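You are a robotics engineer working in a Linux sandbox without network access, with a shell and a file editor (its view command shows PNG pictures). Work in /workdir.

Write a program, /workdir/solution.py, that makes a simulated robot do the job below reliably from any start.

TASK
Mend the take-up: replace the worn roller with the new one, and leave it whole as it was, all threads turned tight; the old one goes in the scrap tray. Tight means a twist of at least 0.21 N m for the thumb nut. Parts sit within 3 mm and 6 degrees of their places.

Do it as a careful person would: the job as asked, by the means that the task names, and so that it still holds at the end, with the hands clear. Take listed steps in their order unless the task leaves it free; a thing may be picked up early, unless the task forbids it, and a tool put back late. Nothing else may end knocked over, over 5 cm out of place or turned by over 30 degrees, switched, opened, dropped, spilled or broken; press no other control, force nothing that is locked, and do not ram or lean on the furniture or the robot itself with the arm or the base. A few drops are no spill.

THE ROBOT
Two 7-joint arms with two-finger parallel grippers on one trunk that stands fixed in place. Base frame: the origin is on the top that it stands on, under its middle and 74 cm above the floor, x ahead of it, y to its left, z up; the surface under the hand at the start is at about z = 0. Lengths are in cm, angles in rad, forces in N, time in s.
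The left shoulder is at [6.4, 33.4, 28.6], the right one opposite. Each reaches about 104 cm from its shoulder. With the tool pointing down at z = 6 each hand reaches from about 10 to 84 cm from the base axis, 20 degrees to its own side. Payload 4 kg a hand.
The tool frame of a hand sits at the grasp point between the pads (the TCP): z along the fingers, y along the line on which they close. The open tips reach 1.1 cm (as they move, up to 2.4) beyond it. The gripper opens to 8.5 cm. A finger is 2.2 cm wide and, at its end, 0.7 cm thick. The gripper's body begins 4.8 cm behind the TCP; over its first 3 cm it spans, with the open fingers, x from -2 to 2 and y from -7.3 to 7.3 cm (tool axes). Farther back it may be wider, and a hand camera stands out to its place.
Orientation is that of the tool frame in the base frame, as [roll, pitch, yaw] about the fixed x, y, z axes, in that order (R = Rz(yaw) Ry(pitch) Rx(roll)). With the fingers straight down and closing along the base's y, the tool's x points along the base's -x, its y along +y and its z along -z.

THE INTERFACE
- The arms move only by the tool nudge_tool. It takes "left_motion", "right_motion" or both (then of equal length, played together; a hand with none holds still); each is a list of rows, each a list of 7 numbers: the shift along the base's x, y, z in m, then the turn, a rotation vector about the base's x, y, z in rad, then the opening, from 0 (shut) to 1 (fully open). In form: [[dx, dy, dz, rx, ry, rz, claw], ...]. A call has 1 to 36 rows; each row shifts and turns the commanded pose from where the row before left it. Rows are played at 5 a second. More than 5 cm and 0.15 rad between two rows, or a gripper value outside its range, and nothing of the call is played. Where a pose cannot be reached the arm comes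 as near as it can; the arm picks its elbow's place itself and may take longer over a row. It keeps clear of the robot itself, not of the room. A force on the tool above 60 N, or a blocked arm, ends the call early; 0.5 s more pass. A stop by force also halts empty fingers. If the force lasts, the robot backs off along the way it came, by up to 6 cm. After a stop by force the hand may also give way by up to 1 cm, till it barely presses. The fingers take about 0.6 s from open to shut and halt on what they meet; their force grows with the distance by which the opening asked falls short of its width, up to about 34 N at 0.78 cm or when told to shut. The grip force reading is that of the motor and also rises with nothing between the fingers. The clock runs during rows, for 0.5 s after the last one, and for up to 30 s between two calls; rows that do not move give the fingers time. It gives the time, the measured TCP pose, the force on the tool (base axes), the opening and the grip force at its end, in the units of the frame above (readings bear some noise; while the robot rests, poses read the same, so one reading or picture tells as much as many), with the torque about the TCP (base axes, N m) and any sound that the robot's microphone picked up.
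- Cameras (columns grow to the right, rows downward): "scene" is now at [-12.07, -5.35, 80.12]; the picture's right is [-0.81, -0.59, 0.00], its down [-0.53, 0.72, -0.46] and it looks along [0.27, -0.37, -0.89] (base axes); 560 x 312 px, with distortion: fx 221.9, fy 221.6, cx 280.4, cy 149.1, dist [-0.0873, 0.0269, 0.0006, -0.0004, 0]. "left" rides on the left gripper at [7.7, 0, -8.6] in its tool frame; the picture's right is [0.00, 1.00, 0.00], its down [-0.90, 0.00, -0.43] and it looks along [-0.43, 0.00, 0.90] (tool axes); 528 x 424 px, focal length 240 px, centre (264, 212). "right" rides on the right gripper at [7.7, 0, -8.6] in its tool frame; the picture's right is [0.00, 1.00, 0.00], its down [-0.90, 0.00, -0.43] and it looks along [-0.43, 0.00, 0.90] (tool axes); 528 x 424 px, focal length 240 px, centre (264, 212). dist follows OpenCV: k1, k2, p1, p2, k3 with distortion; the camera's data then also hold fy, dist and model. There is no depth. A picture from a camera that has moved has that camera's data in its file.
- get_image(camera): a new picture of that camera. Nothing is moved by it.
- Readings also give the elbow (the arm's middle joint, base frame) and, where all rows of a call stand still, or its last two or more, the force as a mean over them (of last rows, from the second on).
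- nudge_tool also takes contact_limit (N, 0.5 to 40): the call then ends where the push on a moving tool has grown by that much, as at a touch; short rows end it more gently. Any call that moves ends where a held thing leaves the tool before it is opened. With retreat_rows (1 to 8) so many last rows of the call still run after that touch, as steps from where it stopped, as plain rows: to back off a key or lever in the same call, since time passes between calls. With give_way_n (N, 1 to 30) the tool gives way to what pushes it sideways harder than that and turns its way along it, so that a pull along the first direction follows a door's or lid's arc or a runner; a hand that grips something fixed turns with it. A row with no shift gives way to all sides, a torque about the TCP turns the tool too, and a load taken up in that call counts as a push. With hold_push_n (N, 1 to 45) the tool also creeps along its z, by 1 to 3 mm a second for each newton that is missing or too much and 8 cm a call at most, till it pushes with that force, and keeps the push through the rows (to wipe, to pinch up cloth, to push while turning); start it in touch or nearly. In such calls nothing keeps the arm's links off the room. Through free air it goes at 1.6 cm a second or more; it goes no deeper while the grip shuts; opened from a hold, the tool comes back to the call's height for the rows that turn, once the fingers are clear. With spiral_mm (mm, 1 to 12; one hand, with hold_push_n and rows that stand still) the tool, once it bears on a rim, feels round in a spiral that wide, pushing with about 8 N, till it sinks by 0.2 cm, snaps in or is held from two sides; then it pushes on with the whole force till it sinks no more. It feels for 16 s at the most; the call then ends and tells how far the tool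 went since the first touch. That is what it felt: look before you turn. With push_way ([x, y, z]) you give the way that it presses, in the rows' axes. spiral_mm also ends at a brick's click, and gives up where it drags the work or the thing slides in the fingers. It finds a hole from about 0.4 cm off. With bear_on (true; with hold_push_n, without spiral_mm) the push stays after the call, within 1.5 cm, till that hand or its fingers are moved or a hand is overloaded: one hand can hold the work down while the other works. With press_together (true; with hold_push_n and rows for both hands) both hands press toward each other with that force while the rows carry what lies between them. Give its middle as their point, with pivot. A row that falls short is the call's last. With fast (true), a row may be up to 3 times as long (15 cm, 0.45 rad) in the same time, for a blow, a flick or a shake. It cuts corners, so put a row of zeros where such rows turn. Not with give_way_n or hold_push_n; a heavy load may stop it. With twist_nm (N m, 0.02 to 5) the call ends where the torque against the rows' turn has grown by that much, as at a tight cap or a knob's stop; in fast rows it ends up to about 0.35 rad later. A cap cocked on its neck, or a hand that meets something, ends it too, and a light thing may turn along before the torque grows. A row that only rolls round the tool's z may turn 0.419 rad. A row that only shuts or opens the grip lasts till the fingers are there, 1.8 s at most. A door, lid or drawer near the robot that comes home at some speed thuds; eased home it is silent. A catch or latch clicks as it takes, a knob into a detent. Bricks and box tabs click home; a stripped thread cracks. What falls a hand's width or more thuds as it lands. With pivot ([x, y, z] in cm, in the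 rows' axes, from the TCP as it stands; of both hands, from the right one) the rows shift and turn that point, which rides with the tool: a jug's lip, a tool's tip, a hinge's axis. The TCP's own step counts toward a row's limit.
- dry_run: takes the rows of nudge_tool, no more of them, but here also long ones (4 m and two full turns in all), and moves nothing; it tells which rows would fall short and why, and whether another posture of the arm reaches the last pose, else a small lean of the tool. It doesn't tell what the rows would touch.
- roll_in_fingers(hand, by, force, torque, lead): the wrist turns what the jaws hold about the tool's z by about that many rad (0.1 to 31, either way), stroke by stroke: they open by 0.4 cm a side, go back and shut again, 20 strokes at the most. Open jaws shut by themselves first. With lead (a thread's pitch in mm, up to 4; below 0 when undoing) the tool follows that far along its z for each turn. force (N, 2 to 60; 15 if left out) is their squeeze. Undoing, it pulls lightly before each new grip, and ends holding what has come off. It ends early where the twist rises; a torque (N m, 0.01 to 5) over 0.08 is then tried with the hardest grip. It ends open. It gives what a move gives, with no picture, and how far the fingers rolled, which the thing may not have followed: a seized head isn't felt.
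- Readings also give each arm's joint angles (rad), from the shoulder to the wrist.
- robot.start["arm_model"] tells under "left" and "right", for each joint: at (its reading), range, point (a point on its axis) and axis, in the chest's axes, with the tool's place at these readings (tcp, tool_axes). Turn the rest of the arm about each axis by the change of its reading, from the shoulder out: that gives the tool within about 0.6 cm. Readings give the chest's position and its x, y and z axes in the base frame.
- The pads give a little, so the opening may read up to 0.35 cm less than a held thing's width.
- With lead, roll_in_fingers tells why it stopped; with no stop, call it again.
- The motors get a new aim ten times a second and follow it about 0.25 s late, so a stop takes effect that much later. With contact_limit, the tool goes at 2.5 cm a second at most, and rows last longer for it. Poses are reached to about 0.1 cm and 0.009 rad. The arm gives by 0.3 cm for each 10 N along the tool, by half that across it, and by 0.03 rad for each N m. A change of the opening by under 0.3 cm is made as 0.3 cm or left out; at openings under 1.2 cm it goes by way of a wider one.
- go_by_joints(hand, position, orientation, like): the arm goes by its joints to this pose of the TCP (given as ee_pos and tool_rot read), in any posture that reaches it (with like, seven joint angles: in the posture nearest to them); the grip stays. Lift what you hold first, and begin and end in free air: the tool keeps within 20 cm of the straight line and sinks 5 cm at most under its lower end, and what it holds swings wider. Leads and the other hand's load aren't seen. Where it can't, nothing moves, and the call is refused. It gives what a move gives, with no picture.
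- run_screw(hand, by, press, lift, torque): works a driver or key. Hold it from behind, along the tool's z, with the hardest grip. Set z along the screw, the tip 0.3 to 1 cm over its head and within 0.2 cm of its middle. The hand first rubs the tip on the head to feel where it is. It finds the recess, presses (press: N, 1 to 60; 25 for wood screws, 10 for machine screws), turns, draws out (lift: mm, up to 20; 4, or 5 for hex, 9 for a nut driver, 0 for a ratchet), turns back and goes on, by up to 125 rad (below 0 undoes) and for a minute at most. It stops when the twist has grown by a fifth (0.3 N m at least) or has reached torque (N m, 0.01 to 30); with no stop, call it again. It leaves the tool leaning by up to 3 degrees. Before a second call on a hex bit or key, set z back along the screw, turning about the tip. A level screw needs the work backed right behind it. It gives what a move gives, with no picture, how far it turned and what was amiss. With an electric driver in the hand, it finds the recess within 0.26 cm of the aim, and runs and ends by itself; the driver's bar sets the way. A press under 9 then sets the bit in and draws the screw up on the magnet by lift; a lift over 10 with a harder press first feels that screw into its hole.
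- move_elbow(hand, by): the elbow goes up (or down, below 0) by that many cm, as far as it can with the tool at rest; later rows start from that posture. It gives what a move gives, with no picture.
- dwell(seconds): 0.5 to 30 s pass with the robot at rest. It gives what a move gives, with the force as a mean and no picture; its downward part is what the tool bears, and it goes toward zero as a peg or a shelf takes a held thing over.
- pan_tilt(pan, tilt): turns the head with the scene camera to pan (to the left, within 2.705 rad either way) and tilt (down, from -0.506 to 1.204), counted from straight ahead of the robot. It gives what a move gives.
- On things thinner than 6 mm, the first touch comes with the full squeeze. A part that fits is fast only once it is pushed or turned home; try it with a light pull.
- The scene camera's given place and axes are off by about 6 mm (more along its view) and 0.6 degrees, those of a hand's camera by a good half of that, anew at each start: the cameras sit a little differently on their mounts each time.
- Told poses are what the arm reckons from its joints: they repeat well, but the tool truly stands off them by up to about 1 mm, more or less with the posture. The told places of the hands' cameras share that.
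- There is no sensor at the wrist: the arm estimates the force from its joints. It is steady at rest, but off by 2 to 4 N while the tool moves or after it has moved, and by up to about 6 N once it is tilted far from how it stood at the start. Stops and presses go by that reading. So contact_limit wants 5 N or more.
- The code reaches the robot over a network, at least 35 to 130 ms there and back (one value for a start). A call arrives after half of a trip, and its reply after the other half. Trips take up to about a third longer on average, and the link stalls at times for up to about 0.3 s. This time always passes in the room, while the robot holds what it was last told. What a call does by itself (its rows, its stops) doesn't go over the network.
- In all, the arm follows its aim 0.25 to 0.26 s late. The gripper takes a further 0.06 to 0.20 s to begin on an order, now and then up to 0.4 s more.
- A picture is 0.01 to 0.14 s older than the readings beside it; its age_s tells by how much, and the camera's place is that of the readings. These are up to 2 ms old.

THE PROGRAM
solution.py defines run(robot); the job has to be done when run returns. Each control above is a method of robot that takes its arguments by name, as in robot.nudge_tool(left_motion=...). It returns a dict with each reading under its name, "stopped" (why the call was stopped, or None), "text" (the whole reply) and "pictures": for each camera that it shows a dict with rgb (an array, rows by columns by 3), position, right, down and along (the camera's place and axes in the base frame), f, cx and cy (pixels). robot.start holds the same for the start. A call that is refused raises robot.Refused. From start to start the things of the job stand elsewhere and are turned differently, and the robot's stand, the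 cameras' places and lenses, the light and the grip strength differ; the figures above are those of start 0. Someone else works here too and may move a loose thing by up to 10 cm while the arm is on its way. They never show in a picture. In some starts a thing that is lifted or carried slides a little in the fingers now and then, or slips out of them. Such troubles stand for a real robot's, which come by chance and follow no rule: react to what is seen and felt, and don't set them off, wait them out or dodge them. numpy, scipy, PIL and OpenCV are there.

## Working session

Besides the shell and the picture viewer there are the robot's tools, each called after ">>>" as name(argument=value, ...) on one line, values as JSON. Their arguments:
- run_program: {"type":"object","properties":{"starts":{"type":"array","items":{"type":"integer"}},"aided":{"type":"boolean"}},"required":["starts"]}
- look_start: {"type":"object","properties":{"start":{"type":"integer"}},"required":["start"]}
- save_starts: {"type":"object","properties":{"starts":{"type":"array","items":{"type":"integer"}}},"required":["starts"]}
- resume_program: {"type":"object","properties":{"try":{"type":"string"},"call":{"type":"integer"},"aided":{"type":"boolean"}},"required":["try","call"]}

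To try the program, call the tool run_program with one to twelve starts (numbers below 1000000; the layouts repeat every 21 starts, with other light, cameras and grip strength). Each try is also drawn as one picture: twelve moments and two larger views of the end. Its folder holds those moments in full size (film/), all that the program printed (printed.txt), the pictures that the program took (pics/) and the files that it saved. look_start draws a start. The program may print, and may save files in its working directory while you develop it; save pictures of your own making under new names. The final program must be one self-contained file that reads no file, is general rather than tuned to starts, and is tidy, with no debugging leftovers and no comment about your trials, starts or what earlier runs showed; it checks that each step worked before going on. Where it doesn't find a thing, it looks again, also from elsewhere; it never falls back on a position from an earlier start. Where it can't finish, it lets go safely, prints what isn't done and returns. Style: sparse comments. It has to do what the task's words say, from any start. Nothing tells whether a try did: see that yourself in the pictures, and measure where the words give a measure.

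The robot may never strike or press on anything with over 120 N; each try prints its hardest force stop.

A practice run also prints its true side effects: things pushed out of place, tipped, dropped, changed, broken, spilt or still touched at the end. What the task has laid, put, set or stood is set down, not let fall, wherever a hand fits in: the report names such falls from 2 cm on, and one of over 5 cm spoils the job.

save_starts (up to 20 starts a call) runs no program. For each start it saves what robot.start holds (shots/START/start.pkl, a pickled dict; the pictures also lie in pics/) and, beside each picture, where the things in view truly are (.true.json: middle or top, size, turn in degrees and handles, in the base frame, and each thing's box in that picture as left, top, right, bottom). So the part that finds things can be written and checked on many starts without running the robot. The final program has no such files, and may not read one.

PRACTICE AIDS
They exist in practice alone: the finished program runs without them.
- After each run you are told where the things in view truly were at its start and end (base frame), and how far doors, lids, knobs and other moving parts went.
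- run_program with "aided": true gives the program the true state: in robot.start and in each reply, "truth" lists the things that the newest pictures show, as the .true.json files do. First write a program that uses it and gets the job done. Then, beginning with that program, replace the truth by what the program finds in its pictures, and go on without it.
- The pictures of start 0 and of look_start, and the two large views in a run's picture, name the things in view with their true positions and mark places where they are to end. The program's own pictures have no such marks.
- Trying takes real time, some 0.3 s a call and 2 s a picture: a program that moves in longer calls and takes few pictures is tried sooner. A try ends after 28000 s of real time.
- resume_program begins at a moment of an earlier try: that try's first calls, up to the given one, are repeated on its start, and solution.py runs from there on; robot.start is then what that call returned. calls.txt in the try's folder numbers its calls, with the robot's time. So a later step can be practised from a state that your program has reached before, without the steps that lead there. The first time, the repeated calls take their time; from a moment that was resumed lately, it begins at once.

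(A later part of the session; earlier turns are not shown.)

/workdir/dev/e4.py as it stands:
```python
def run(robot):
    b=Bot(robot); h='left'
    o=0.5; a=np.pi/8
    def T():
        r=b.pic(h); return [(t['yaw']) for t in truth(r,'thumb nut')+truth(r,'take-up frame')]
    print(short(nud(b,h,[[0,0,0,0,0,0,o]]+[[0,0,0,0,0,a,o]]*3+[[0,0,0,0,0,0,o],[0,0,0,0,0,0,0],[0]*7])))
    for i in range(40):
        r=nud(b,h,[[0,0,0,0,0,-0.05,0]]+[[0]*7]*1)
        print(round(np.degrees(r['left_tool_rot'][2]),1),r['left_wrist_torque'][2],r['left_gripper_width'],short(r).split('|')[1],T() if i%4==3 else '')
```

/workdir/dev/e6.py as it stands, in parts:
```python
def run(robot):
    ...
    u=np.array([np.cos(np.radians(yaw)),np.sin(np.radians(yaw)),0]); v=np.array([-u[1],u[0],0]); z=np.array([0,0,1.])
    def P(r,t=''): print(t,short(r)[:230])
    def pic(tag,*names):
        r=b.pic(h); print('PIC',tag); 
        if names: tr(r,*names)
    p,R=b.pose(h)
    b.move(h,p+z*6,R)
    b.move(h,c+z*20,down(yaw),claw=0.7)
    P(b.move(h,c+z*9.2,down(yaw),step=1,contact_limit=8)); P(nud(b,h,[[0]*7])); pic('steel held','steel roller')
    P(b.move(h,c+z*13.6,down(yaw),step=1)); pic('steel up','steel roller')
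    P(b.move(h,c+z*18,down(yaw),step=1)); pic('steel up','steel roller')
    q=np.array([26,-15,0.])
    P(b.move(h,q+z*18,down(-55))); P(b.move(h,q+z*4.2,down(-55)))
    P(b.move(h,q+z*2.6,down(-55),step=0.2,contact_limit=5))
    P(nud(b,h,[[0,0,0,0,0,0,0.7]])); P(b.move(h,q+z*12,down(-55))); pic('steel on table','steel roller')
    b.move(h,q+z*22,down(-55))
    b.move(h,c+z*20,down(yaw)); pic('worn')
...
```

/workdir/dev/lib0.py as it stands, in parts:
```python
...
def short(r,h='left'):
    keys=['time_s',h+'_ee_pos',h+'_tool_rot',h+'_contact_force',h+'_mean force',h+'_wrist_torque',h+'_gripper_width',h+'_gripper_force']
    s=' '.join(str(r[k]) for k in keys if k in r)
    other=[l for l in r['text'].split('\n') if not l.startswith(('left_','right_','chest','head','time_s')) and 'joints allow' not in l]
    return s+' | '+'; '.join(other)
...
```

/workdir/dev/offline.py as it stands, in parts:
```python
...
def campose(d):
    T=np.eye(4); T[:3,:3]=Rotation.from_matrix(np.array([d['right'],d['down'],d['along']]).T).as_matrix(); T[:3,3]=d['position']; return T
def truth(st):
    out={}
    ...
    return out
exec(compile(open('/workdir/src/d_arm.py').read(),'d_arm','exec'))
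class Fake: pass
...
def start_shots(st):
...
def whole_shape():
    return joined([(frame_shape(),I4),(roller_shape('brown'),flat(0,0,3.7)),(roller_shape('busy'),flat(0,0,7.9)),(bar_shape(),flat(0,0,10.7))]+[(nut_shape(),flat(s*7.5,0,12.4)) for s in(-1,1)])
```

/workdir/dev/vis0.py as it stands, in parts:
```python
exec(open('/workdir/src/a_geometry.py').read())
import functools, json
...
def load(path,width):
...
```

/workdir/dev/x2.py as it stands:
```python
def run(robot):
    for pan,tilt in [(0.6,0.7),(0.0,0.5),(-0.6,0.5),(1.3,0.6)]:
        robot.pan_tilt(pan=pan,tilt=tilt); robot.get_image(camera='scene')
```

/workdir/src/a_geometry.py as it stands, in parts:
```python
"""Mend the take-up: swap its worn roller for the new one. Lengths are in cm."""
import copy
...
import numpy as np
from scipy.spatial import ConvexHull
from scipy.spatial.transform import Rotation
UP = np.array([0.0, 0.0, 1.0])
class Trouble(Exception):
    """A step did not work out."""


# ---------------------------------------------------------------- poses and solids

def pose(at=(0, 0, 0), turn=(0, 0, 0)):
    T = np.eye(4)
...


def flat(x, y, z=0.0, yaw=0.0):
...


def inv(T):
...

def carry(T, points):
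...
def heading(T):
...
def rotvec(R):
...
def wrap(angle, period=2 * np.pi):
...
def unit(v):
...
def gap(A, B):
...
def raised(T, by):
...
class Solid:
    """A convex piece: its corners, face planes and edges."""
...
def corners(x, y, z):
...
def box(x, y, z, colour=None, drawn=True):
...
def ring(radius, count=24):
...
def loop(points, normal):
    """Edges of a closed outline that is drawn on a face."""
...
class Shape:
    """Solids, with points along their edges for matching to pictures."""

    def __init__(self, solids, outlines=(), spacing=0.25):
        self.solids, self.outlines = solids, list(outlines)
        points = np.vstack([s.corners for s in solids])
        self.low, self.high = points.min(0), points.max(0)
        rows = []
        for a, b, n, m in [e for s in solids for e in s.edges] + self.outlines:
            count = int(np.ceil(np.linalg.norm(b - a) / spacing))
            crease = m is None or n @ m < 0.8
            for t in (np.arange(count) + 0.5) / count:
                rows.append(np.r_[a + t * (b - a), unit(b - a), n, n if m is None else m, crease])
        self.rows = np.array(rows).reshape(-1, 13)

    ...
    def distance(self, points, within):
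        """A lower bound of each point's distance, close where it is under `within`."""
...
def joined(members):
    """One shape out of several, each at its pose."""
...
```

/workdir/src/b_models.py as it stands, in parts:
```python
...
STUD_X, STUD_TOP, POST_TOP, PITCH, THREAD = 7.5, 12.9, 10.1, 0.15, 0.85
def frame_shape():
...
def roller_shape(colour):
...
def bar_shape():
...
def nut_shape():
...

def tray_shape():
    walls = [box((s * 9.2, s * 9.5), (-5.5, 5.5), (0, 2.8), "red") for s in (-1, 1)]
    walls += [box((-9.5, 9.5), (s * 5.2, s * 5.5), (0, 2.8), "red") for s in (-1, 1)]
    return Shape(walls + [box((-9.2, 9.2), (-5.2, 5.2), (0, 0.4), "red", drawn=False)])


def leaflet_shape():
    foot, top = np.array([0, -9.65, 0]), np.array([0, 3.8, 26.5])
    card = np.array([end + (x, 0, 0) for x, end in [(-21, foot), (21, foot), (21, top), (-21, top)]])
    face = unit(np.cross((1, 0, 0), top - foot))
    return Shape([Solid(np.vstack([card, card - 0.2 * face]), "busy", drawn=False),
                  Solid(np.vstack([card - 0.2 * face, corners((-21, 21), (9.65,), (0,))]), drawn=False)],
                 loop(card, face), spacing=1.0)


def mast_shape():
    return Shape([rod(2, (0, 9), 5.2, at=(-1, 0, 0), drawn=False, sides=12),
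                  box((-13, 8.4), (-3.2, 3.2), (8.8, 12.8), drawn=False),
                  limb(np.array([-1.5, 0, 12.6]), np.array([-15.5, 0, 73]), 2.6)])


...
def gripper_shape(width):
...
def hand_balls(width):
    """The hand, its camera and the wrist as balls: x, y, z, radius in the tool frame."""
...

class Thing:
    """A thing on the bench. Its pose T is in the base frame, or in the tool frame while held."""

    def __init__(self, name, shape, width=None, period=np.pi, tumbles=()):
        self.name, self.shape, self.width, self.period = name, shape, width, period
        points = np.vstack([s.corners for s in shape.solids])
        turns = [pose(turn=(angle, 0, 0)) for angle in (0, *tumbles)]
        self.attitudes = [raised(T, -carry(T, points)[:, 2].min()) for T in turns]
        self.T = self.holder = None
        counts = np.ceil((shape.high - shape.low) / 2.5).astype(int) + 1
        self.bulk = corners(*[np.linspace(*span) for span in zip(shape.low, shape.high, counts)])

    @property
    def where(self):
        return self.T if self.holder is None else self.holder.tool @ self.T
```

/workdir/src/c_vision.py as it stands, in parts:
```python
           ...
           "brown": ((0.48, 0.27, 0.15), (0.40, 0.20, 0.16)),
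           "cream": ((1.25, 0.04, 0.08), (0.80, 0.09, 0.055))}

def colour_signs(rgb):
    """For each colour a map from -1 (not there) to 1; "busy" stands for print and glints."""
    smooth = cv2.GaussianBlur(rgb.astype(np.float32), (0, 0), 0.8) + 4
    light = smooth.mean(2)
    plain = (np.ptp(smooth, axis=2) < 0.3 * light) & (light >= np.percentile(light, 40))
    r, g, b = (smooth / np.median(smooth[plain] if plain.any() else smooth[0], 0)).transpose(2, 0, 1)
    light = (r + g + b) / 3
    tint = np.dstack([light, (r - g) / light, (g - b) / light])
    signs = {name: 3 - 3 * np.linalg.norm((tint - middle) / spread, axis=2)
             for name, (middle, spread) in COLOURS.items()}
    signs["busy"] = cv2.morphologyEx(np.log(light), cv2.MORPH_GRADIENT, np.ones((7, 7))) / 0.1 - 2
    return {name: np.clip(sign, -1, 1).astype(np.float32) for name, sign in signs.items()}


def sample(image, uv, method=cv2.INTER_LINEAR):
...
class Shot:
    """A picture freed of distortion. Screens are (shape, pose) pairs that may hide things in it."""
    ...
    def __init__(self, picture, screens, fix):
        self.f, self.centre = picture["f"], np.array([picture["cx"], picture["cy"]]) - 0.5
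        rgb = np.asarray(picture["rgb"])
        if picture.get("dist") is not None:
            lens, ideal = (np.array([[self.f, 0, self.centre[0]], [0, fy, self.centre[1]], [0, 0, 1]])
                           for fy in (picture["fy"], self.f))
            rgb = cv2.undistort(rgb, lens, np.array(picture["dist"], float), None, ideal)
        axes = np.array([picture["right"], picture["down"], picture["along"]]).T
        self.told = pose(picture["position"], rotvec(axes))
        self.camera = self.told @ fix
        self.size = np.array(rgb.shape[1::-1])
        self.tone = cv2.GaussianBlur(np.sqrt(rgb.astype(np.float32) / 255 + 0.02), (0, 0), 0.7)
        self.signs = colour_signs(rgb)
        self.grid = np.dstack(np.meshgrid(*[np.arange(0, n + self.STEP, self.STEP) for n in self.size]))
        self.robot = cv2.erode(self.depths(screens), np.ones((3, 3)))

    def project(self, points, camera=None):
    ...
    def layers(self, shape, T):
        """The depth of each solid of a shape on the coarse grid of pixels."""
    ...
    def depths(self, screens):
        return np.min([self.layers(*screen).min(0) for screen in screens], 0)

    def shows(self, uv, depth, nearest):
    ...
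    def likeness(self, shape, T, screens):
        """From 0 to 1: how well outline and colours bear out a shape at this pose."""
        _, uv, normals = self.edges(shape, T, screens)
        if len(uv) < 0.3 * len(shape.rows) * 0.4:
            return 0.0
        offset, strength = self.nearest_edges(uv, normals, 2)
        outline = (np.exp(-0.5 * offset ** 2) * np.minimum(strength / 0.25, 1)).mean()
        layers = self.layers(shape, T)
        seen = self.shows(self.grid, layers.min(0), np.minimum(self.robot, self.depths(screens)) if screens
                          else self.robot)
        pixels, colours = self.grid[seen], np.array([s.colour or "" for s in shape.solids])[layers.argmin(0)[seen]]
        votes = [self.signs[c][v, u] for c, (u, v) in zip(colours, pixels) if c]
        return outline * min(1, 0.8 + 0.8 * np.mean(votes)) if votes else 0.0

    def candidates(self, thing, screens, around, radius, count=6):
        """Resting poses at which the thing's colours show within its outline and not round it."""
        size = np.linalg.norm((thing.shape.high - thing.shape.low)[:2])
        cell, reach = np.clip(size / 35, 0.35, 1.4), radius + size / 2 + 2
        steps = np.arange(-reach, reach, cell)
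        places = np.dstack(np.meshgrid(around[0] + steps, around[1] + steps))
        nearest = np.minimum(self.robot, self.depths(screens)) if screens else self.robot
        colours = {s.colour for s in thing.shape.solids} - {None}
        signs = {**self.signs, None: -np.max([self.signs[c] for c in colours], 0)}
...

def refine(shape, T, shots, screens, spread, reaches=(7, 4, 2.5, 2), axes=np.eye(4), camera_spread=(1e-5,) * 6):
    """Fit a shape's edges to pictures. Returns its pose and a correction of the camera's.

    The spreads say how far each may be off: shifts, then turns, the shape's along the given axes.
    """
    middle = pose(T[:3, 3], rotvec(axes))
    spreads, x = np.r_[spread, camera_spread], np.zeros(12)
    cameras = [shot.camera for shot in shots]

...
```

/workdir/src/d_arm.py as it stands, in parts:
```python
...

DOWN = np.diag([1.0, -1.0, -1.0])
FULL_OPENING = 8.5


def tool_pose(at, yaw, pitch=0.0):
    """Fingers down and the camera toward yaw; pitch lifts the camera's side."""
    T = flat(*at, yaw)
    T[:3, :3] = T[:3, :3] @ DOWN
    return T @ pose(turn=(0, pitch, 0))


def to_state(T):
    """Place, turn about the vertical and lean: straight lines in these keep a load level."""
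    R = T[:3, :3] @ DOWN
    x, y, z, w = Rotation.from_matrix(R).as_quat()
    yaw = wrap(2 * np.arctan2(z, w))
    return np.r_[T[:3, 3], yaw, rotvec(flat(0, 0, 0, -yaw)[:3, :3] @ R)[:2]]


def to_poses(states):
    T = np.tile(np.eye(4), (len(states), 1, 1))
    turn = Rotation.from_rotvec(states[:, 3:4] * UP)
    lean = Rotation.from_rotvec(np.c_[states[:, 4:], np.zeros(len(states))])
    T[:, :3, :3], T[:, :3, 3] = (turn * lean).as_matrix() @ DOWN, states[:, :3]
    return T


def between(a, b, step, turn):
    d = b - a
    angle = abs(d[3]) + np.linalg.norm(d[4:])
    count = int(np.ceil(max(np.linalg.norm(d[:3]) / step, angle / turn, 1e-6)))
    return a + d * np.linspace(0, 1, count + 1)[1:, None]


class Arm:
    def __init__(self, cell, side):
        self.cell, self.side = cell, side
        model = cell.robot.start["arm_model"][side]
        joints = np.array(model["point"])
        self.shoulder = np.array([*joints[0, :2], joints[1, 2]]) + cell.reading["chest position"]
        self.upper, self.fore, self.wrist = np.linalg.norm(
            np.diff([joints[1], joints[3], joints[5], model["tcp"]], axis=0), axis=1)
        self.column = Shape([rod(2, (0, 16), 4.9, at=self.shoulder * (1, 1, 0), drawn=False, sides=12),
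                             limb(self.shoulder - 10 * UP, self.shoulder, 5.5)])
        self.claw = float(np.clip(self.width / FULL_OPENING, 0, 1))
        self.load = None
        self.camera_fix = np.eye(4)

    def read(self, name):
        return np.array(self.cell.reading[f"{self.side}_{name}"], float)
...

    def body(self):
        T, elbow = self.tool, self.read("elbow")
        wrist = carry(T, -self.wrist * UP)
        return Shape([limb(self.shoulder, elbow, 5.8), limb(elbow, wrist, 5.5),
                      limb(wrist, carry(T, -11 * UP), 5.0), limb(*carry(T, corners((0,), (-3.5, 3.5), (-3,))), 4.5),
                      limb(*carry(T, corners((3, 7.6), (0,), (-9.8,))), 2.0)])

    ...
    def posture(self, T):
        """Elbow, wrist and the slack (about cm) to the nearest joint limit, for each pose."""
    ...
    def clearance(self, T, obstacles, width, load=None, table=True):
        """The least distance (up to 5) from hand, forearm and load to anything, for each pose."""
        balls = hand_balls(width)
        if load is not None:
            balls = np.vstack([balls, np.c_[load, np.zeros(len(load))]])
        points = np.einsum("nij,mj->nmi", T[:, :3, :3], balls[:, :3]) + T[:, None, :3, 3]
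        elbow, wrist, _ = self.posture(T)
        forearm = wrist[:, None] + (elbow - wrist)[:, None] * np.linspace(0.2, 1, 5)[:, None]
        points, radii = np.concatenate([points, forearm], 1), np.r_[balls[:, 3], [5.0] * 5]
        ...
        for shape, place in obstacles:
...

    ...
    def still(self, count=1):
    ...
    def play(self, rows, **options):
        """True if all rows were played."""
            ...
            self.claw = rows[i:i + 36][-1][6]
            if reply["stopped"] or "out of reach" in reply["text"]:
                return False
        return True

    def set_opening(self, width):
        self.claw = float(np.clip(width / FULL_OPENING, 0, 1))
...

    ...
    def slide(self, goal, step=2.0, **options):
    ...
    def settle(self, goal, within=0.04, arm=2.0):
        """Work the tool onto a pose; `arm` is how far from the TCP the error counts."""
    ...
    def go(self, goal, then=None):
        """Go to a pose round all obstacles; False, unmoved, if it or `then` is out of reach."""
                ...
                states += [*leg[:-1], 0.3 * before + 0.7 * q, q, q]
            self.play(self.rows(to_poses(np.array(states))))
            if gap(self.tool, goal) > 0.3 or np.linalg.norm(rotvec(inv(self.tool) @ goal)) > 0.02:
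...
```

View /tmp/b.png

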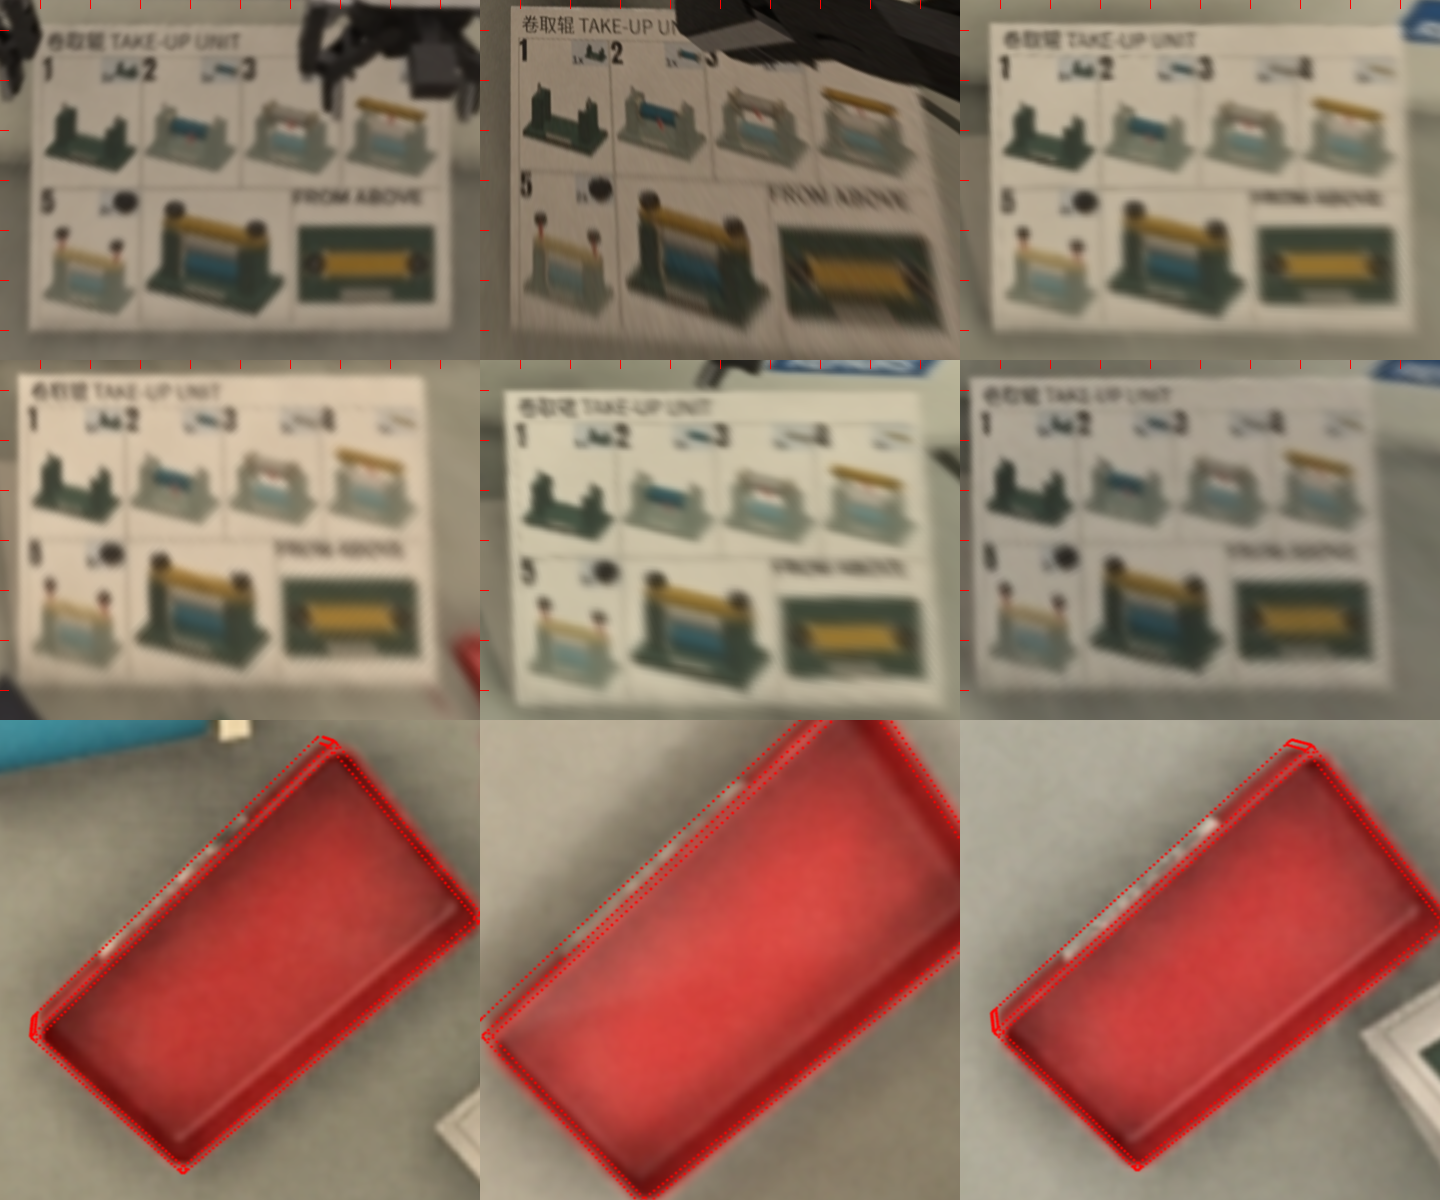

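```bash
cd /workdir && python3 - <<'E'
s=open('src/b_models.py').read()
old=s[s.index('def tray_shape'):s.index('def mast_shape')]
new='''def tray_shape():
    foot, rim = corners((-1, 1), (-1, 1), (0,)) * (9.1, 5.1, 1), corners((-1, 1), (-1, 1), (1,)) * (9.5, 5.5, 2.8)
    walls = [np.vstack([foot[side], rim[side]]) for side in ([0, 1], [2, 3], [0, 2], [1, 3])]
    return Shape([Solid(np.vstack([w, w - 0.3 * np.sign(w) * (1, 1, 0)]), "red") for w in walls]
                 + [box((-9, 9), (-5, 5), (0, 0.4), "red", drawn=False)])


def leaflet_shape():
    """A card that leans on its strut, with the three boldest of its figures."""
    card = pose((0, -9.65, 0), (np.radians(63.1), 0, 0))
    sheet = carry(card, corners((-21, 21), (0, 29.7), (0,)))
    figures = [((-18.5, -11.5), (16.5, 21.5)), ((-8.5, 3.5), (3, 10)), ((6, 19.3), (3, 10.5))]
    solids = [Solid(carry(card, corners(x, y, (0, 0.02))), "green", drawn=False) for x, y in figures]
    solids += [Solid(carry(card, corners((8.5, 17), (5.3, 8), (0, 0.04))), "yellow", drawn=False),
               Solid(np.vstack([sheet, corners((-21, 21), (9.65,), (0,))]), drawn=False)]
    return Shape(solids, loop(sheet[[0, 2, 3, 1]], card[:3, 2]), spacing=1.0)


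'''
s=s.replace(old,new); open('src/b_models.py','w').write(s)
s=open('src/c_vision.py').read()
old=s[s.index('    def candidates'):s.index('def refine')]
new='''    def candidates(self, thing, screens, around, radius, count=4):
        """Resting poses at which each colour of the thing shows in its place and not round it."""
        size = np.linalg.norm((thing.shape.high - thing.shape.low)[:2])
        cell, reach = np.clip(size / 40, 0.35, 1.0), radius + size / 2 + 2
        steps = np.arange(-reach, reach, cell)
        places = np.dstack(np.meshgrid(around[0] + steps, around[1] + steps))
        nearest = self.depths(screens)

        @functools.lru_cache(None)
        def from_above(colour, height):
            uv, depth = self.project(np.insert(places, 2, height, axis=2))
            return sample(self.signs[colour], uv) * self.shows(uv, depth, nearest)

        def vote(colour, levels, yaw):
            total = 0.0
            for height, weights in levels.items():
                turn = cv2.getRotationMatrix2D((len(weights) // 2,) * 2, -np.degrees(yaw), 1)
                total += cv2.filter2D(from_above(colour, height), -1, cv2.warpAffine(weights, turn, weights.shape))
            return total

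        found = []
        for rest in thing.attitudes:
            marks = top_view(thing.shape, rest, cell)
            period = thing.period if abs(rest[2, 2]) > 0.9 else 2 * np.pi
            yaws = np.arange(0, period, np.clip(4 * cell / size, 0.1, 0.5))
            scores = np.array([sum(share * (1 + vote(colour, inside, yaw)) * (1 - vote(colour, rim, yaw)) / 4
                                   for colour, share, inside, rim in marks) for yaw in yaws])
            score, turn = scores.max(0), yaws[scores.argmax(0)]
            peaks = (score == cv2.dilate(score, np.ones((5, 5)))) & (score > 0.33)
            peaks &= np.linalg.norm(places - around[:2], axis=2) < radius
            found += [(s, flat(*p, 0, a) @ rest) for s, p, a in zip(score[peaks], places[peaks], turn[peaks])]
        return sorted(found, key=lambda f: -f[0])[:count]


def top_view(shape, T, cell):
    """For each colour seen from above: its share, then its cells and those round it, by height."""
    half = int(np.linalg.norm(np.maximum(-shape.low, shape.high)[:2]) / cell) + 5
    steps = np.arange(-half, half + 1) * cell
    ground = corners(steps, steps, (0,))[:, [1, 0, 2]]
    heights = 1e4 * (1 - shape.depth(carry(inv(T), 1e4 * UP), carry(inv(T), ground)))
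    top = np.maximum(heights.max(0), -1).reshape(len(steps), -1)
    colours = shape.colours[heights.argmax(0)].reshape(top.shape)
    patches = {str(c): np.where(colours == c, top, -1) for c in np.unique(colours[top >= 0]) if c}
    total = sum(np.sqrt((patch >= 0).sum()) for patch in patches.values())

    def by_height(cells, height):
        level = np.round(height / (2 * cell)) * 2 * cell
        return {h: np.float32((cells & (level == h)) / cells.sum()) for h in np.unique(level[cells])}

    marks = []
    for colour, patch in patches.items():
        near, far = (cv2.dilate(patch, np.ones((n, n))) for n in (3, 7))
        marks.append((colour, np.sqrt((patch >= 0).sum()) / total,
                      by_height(patch >= 0, patch), by_height((far >= 0) & (near < 0), far)))
    return marks


'''
s=s.replace(old,new)
s=s.replace('''        self.robot = cv2.erode(self.depths(screens), np.ones((3, 3)))
''','''        self.robot = np.full(self.grid.shape[:2], np.inf)
        self.robot = cv2.erode(self.depths(screens), np.ones((3, 3)))
''')
s=s.replace('''        return np.min([self.layers(*screen).min(0) for screen in screens], 0)''','''        return np.min([self.robot] + [self.layers(*screen).min(0) for screen in screens], 0)''')
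old=s[s.index('        layers = self.layers(shape, T)'):s.index('    def candidates')]
new='''        layers = self.layers(shape, T)
        seen = self.shows(self.grid, layers.min(0), self.depths(screens))
        votes = [self.signs[c][v, u] for c, (u, v) in zip(shape.colours[layers.argmin(0)[seen]], self.grid[seen]) if c]
        return outline * min(1, 0.8 + 0.8 * np.mean(votes)) if votes else 0.0

'''
s=s.replace(old,new)
open('src/c_vision.py','w').write(s)
s=open('src/a_geometry.py').read()
s=s.replace('''        points = np.vstack([s.corners for s in solids])
''','''        self.colours = np.array([s.colour or "" for s in solids])
        points = np.vstack([s.corners for s in solids])
''')
open('src/a_geometry.py','w').write(s)
E
cat > dev/t_start.py <<'E'
exec(open('/workdir/dev/offline.py').read())
things=[Thing('take-up leaflet',leaflet_shape(),period=2*np.pi),Thing('take-up frame',whole_shape()),Thing('scrap tray',tray_shape()),Thing('new roller',roller_shape('blue'))]
for st in map(int,sys.argv[2:]):
    shots=start_shots(st); t=truth(st); line=f'{st:2d}'
    for i,th in enumerate(things):
        if str(i) not in sys.argv[1]: continue
        scr=[(o.shape,t[o.name]) for o in things[:i]]; res=[]
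        for cam in('scene','left','right'):
            s=shots[cam]
            for sc,T in s.candidates(th,scr,np.array([25,-10]),55,3):
                T2=refine(th.shape,T,[s],scr,(1,1,.3,.01,.01,.1))[0]
                res.append((s.likeness(th.shape,T2,scr),sc,gap(T2,t[th.name]),np.degrees(wrap(heading(T2)-heading(t[th.name]),th.period)),cam[0]))
        key=lambda r:r[0]*r[1]
        good=[r for r in res if r[2]<2.5 and abs(r[3])<6]; bad=[r for r in res if r not in good]
        line+=' |'+(' %.2f %.2f %.1f %2.0f%s'%max(good,key=key) if good else ' -'+' '*16)+(' B%.2f %.2f %2.0f'%max(bad,key=key)[:3] if bad and key(max(bad,key=key))>0.1 else ' '*14)
    print(line)
E
time (python3 dev/t_start.py 0123 $(seq 0 10) > /tmp/o1 & python3 dev/t_start.py 0123 $(seq 11 20) > /tmp/o2; wait; cat /tmp/o1 /tmp/o2)
```

```text
 0 | 0.89 0.50 0.7 -0r B0.32 0.38 36 | 0.79 0.50 0.6 -0s               | 0.89 0.86 0.8  1s               | 0.94 0.87 0.5  0r              
 1 | 0.86 0.48 1.2  0r B0.37 0.39 40 | 0.78 0.56 0.3 -0s               | 0.88 0.86 0.2  0s B0.50 0.49  6 | 0.84 0.89 0.3  0r              
 2 | 0.69 0.48 0.5  0s B0.33 0.37 55 | 0.80 0.46 0.5  0s               | 0.74 0.70 1.0 -0r B0.57 0.46  4 | 0.87 0.59 0.7 -0s              
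 3 | 0.99 0.46 0.4  0r               | 0.85 0.60 0.9 -0s               | 0.68 0.88 0.6 -0r B0.85 0.86  3 | 0.86 0.56 0.4  1r              
 4 | 0.99 0.46 0.3 -0r               | 0.84 0.58 1.0 -1s               | 0.74 0.86 1.9  0s B0.61 0.48  5 | 0.92 0.91 0.5 -0r              
 5 | 0.94 0.49 0.6 -0r B0.41 0.37 46 | 0.77 0.53 0.9 -0s               | 0.89 0.84 1.3  1s B0.42 0.53  5 | 0.92 0.88 0.8 -0r B0.34 0.35 11
 6 | 0.52 0.46 2.2  2s B0.33 0.39 34 | 0.78 0.60 1.8  0s               | 0.86 0.87 1.9  1s B0.65 0.51  5 | 0.87 0.52 0.1  1r              
 7 | 0.99 0.43 0.3  0r B0.46 0.40 48 | 0.81 0.53 0.7  0s               | 0.86 0.85 1.4  0s               | -                              
 8 | 0.67 0.49 0.5 -1s B0.35 0.38 17 | 0.68 0.48 0.7 -0s               | 0.74 0.95 0.6  0r               | 0.85 0.86 0.5 -1s              
 9 | 0.85 0.48 0.6 -1r B0.41 0.40 45 | 0.84 0.61 1.3  0s               | 0.89 0.85 2.0  1s               | 0.88 0.89 0.7 -0r              
10 | 0.73 0.45 0.2  0r B0.37 0.40 47 | 0.76 0.51 0.6  0s               | 0.89 0.86 0.6  1s B0.54 0.47  6 | 0.85 0.69 0.6  0s              
11 | 0.75 0.47 1.6 -0r B0.38 0.38 39 | 0.80 0.59 0.7 -0s               | 0.87 0.84 1.1  0s B0.52 0.48  5 | 0.89 0.85 0.5 -0r B0.37 0.36  5
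12 | 1.00 0.48 0.6  0r               | 0.83 0.66 1.2  0s               | 0.87 0.86 1.2  0s B0.61 0.46  6 | 0.86 0.51 0.0 -0r              
13 | 0.59 0.45 0.8  1s B0.35 0.39 33 | 0.77 0.56 0.4  1s               | 0.87 0.86 0.8  2s B0.53 0.48  5 | 0.00 0.35 1.9 -3r              
14 | 0.84 0.48 0.3  0r B0.35 0.39 32 | 0.85 0.60 1.4 -1s               | 0.72 0.88 0.7  0r B0.81 0.82  3 | 0.89 0.73 0.5 -0r              
15 | 0.69 0.43 0.4 -0r B0.38 0.38 59 | 0.82 0.59 0.7 -0s               | 0.88 0.86 1.0  1s B0.60 0.46  5 | 0.87 0.64 0.6 -1r              
16 | 0.85 0.49 0.1  0r B0.38 0.37 31 | 0.69 0.61 0.8  5s               | 0.87 0.86 0.9  1s B0.56 0.38  6 | 0.88 0.64 0.5  1r              
17 | 0.80 0.45 1.2  0r B0.45 0.41 49 | 0.84 0.62 0.4 -0s               | 0.89 0.85 0.7  0s               | 0.88 0.63 0.7  0r              
18 | 0.75 0.43 0.4  0r               | 0.86 0.63 1.2 -0s               | 0.89 0.86 1.2 -0s               | 0.90 0.92 0.0 -0r B0.49 0.44  2
19 | 0.74 0.48 0.8 -0s B0.29 0.45 50 | 0.74 0.50 0.7  0s               | 0.76 0.86 0.2 -0s B0.69 0.48  6 | 0.87 0.73 0.5 -0s              
20 | 0.84 0.46 0.2  0r               | 0.80 0.63 1.5  1s               | 0.88 0.86 1.9  1s B0.53 0.47  6 | 0.79 0.62 0.1  0r              
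real	3m47.688s
user	7m7.706s
sys	0m1.700s
```

```bash
cd /workdir && python3 - <<'E'
s=open('src/a_geometry.py').read()
s=s.replace('''    """A step did not work out."""
''','''    """A step did not work out."""


class Setback(Trouble):
    """A try at a step did not work out, and another one may."""
''')
s=s.replace("import ConvexHull","import ConvexHull")
open('src/a_geometry.py','w').write(s)

s=open('src/c_vision.py').read()
s=s.replace('''           "cream":''','''           "ink": ((0.35, -0.10, 0.05), (0.35, 0.70, 0.60)),
           "cream":''')
s=s.replace('"busy" stands for print and glints','"shiny" is where the light changes fast').replace('signs["busy"]','signs["shiny"]')
s=s.replace("0.3 * len(shape.rows) * 0.4","0.1 * len(shape.rows)")
open('src/c_vision.py','w').write(s)

s=open('src/b_models.py').read()
s=s.replace('''(0, 0.02))), "green", drawn''','''(0, 0.02))), "ink", drawn''')
i=s.index('class Thing:')
s=s[:i]+'''DOWN = np.diag([1.0, -1.0, -1.0])


def tool_pose(at, yaw, pitch=0.0):
    """Fingers down and the camera toward yaw; pitch lifts the camera's side."""
    T = flat(*at, yaw)
    T[:3, :3] = T[:3, :3] @ DOWN
    return T @ pose(turn=(0, pitch, 0))


def grasps(yaws, leans, pitches, backs, height=0.0):
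    """Tool poses in a part's frame (angles in degrees), and how far back each is from the best one."""
    options = list(itertools.product(np.radians(yaws), np.radians(leans), np.radians(pitches), backs))
    poses = [pose(UP * height, (lean, 0, 0)) @ tool_pose((0, 0, 0), yaw, pitch) @ pose(-back * UP)
             for yaw, lean, pitch, back in options]
    return np.array(poses), np.array([back - backs[0] for *_, back in options])


class Thing:
    """A thing on the bench. Its pose T is in the base frame, or in its holder's if it has one."""

    def __init__(self, name, shape, period=np.pi, tumbles=()):
        self.name, self.shape, self.period = name, shape, period
        points = np.vstack([s.corners for s in shape.solids])
        turns = [pose(turn=(angle, 0, 0)) for angle in (0, *tumbles)]
        self.attitudes = [raised(T, -carry(T, points)[:, 2].min()) for T in turns]
        counts = np.ceil((shape.high - shape.low) / 2.5).astype(int) + 1
        self.bulk = corners(*[np.linspace(*span) for span in zip(shape.low, shape.high, counts)])
        self.size = np.linalg.norm((shape.high - shape.low)[:2])
        self.T = self.holder = None

    @property
    def where(self):
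        return self.T if self.holder is None else self.holder.where @ self.T

    def put(self, where, holder=None):
        self.T, self.holder = where if holder is None else inv(holder.where) @ where, holder


class Part(Thing):
    """A part of the take-up. Its middle is at the entry height when it meets the frame from above."""

    def __init__(self, name, shape, width, holds, seat, entry, **options):
        super().__init__(name, shape, **options)
        self.width, (self.grasps, self.grasp_costs), self.seat, self.entry = width, holds, seat, entry
        self.booked = None


def roller(name, colour, height):
    holds = grasps((0, 180), (0, -12, 12, -24, 24), (0, -8, 8, -16, 16, -25, 25, -35, 35), (1.3, 1.7))
    return Part(name, roller_shape(colour), 3.75, holds, flat(0, 0, height), POST_TOP + 2.1)


def bridge_bar():
    holds = grasps((0, 180), (0,), (0, -12, 12, -24, 24), (2.0, 2.3, 2.6))
    return Part("bridge bar", bar_shape(), 3.0, holds, flat(0, 0, POST_TOP + 0.6), STUD_TOP + 0.6)


def thumb_nut(name, end):
    pitches = [s * p for p in (0, 20, 35, 45, 55, 90, 125, 135, 145, 180) for s in (-1, 1)][1:-1]
    holds = grasps(range(0, 360, 30), (0,), pitches, (1.4, 1.8, 2.2, 2.6), height=0.35)
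    return Part(name, nut_shape(), 3.15, holds, flat(end * STUD_X, 0, POST_TOP + 2.3), STUD_TOP + 1.1,
                period=np.pi / 4, tumbles=(np.pi / 2, np.pi))
'''
open('src/b_models.py','w').write(s)

s=open('src/d_arm.py').read()
s=s.replace(s[s.index('DOWN = np'):s.index('def to_state')],'FULL_OPENING = 8.5\n\n\n')
s=s.replace('''        self.camera_fix = np.eye(4)
''','''        self.camera_fix = np.eye(4)
        self.rest = self.tool
''')
s=s.replace('''    @property
    def width(self):''','''    where = tool

    @property
    def width(self):''')
s=s.replace('''    def body(self):
        T, elbow = self.tool, self.read("elbow")
        wrist''','''    def body(self, at_rest=False):
        T = self.rest if at_rest else self.tool
        elbow = self.posture(T[None])[0][0] if at_rest else self.read("elbow")
        wrist''')
s=s.replace('''            if reply["stopped"] or "out of reach" in reply["text"]:
                return False
''','''            if self.load and (self.width < self.load.width - 1 or "left the tool" in (reply["stopped"] or "")):
                raise Setback(f"the {self.let_go().name} slipped out of the fingers")
            if reply["stopped"] or "out of reach" in reply["text"]:
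                return False
''')
s=s.replace('''    def set_opening(self, width):''','''    def let_go(self):
        part, self.load = self.load, None
        part.put(part.where)
        return part

    def set_opening(self, width):''')
old=s[s.index('            self.play(self.rows(to_poses(np.array(states))))'):]
s=s.replace(old,'''            if not self.play(self.rows(to_poses(np.array(states)))) and gap(self.tool, goal) > 1:
                raise Setback(f"the {self.side} arm was stopped on its way")
            return True
        return False
''')
open('src/d_arm.py','w').write(s)
E
sed -i "s/roller_shape('busy')/roller_shape('shiny')/" dev/offline.py
cat > src/e_cell.py <<'E'


# ---------------------------------------------------------------- knowing where things are

# How far a pose may be from where it is expected: shifts, then turns.
ON_BENCH = np.array([0.6, 0.6, 0.1, 0.004, 0.004, 0.06])
IN_FRAME = np.array([0.15, 0.15, 0.3, 0.03, 0.03, 0.03])
IN_HAND = np.array([0.35, 0.1, 0.3, 0.03, 0.08, 0.02])
CAMERA_MOUNT = np.array([0.35, 0.35, 0.5, 0.008, 0.008, 0.008])
LIKELY, SURE = 0.5, 0.8


class Cell:
    """The robot, the things round it, and the looking that keeps track of them."""

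    def __init__(self, robot):
        self.robot, self.reading = robot, robot.start
        self.arms = [Arm(self, "left"), Arm(self, "right")]
        self.fixtures = [(shape, np.eye(4)) for shape in [mast_shape()] + [arm.column for arm in self.arms]]
        self.wall = []
        self.frame, self.tray = Thing("take-up", frame_shape()), Thing("scrap tray", tray_shape())
        self.leaflet = Thing("leaflet", leaflet_shape(), period=2 * np.pi)
        self.worn, self.new = roller("worn roller", "brown", 3.7), roller("new roller", "blue", 3.7)
        self.steel, self.bar = roller("steel roller", "shiny", 7.9), bridge_bar()
        self.nuts = [thumb_nut("first thumb nut", -1), thumb_nut("second thumb nut", 1)]
        self.parts = [self.new, self.worn, self.steel, self.bar, *self.nuts]
        self.things = [self.leaflet, self.frame, self.tray, *self.parts]
        for part in self.parts[1:]:
            part.T, part.holder = part.seat, self.frame
        self.rng = np.random.default_rng(0)

    def call(self, control, **arguments):
        self.reading = getattr(self.robot, control)(**arguments)
        return self.reading

    def other(self, arm):
        return self.arms[arm is self.arms[0]]

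    def placed(self, *skip):
        """Shape and pose of each thing whose place is known."""
        known = [t for t in self.things if t.T is not None and (t.holder is not self.frame or self.frame.T is not None)]
        return [(t.shape, t.where) for t in known if t not in skip]

    def obstacles(self, arm, *skip, at_rest=False):
        return self.fixtures + self.wall + [(self.other(arm).body(at_rest), np.eye(4))] + self.placed(arm.load, *skip)

    def whole(self):
        """The take-up with the parts that are in it, as one thing."""
        members = [(part.shape, part.T) for part in self.parts if part.holder is self.frame]
        return Thing(self.frame.name, joined([(self.frame.shape, np.eye(4))] + members))

    def screens(self, thing):
        inside = [part for part in self.parts if part.holder is thing]
        return self.placed(thing, *inside)

    # ---- pictures

    def develop(self, picture, arm):
        hands = [(gripper_shape(round(a.width, 1)), a.tool) if a is arm else (a.body(), np.eye(4)) for a in self.arms]
        return Shot(picture, self.fixtures + hands, arm.camera_fix if arm else np.eye(4))

    def shoot(self, arm=None):
        self.call("dwell", seconds=0.5)
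        camera = arm.side if arm else "scene"
        return self.develop(self.robot.get_image(camera=camera)["pictures"][camera], arm)

    def glance(self, point):
        """A picture from the head, turned toward a point."""
        x, y, z = np.r_[point[:2], 0] - self.robot.start["pictures"]["scene"]["position"]
        self.call("pan_tilt", pan=float(np.clip(np.arctan2(y, x), -2.7, 2.7)),
                  tilt=float(min(np.arctan2(-z, np.hypot(x, y)), 1.2)))
        return self.shoot()

    def views(self, arm, point, distance):
        """Clear tool poses, one for each heading, that show a point well above the fingers."""
        yaws = np.arange(0, 2 * np.pi, np.pi / 8)
        options = [(yaw, pitch, ahead) for pitch in (0, -0.25, 0.25, -0.5) for ahead in (0.15, -0.1, 0.4) for yaw in yaws]
        T = np.array([tool_pose(point, yaw, pitch) @ pose((ahead * distance - 4, 0, -distance))
                      for yaw, pitch, ahead in options])
        obstacles = self.obstacles(arm, at_rest=True)
        good = (arm.posture(T)[2] > 1) & (arm.clearance(T, obstacles, FULL_OPENING) > 2.5)
        best = {}
        for (yaw, *_), tool in zip(itertools.compress(options, good), T[good]):
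            eye = carry(tool, np.array([7.7, 0, -8.6]))
            if all(shape.depth(carry(inv(at), eye), carry(inv(at), point[None])).min() > 0.8 for shape, at in obstacles):
                best.setdefault(yaw, tool)
        return list(best.values())

    def take_turn(self, arm):
        """Make room for an arm by sending the other one to its rest."""
        other = self.other(arm)
        if gap(other.tool, other.rest) > 3 and not other.go(other.rest):
            raise Setback(f"the {other.side} arm cannot get out of the way")

    def look_at(self, point, distance):
        """A picture of a point from whichever hand can get a view of it."""
        for arm in sorted(self.arms, key=lambda a: gap(a.tool, pose(point)) + 30 * (gap(a.tool, a.rest) < 3)):
            views = self.views(arm, point, distance)
            views.sort(key=lambda T: np.linalg.norm(rotvec(inv(arm.tool) @ T)) + self.rng.uniform(0, 2))
            if views:
                self.take_turn(arm)
                arm.set_opening(FULL_OPENING)
                if any(arm.go(view) for view in views[:4]):
                    return self.shoot(arm)
        return None

    # ---- finding things

    def fit(self, shape, guess, shot, screens, spread, axes=np.eye(4), spin=0.0, tries=5):
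        """The likeness and pose of the best fit from a guess and from poses round it."""
        best, middle = (0.0, guess), pose(guess[:3, 3], rotvec(axes))
        for i in range(tries):
            off = self.rng.normal(0, spread) * (i > 0)
            start = middle @ pose(off[:3], off[3:]) @ inv(middle) @ guess @ flat(0, 0, 0, spin * i)
            T = refine(shape, start, [shot], screens, spread, axes=axes)[0]
            best = max(best, (shot.likeness(shape, T, screens), T), key=lambda b: b[0])
            if best[0] > SURE and (i >= 2 or not spin):
                break
        return best

    def track(self, thing, shot):
        """Bring a thing's pose up to date; False if the picture does not show it near there."""
        held = isinstance(thing.holder, Arm)
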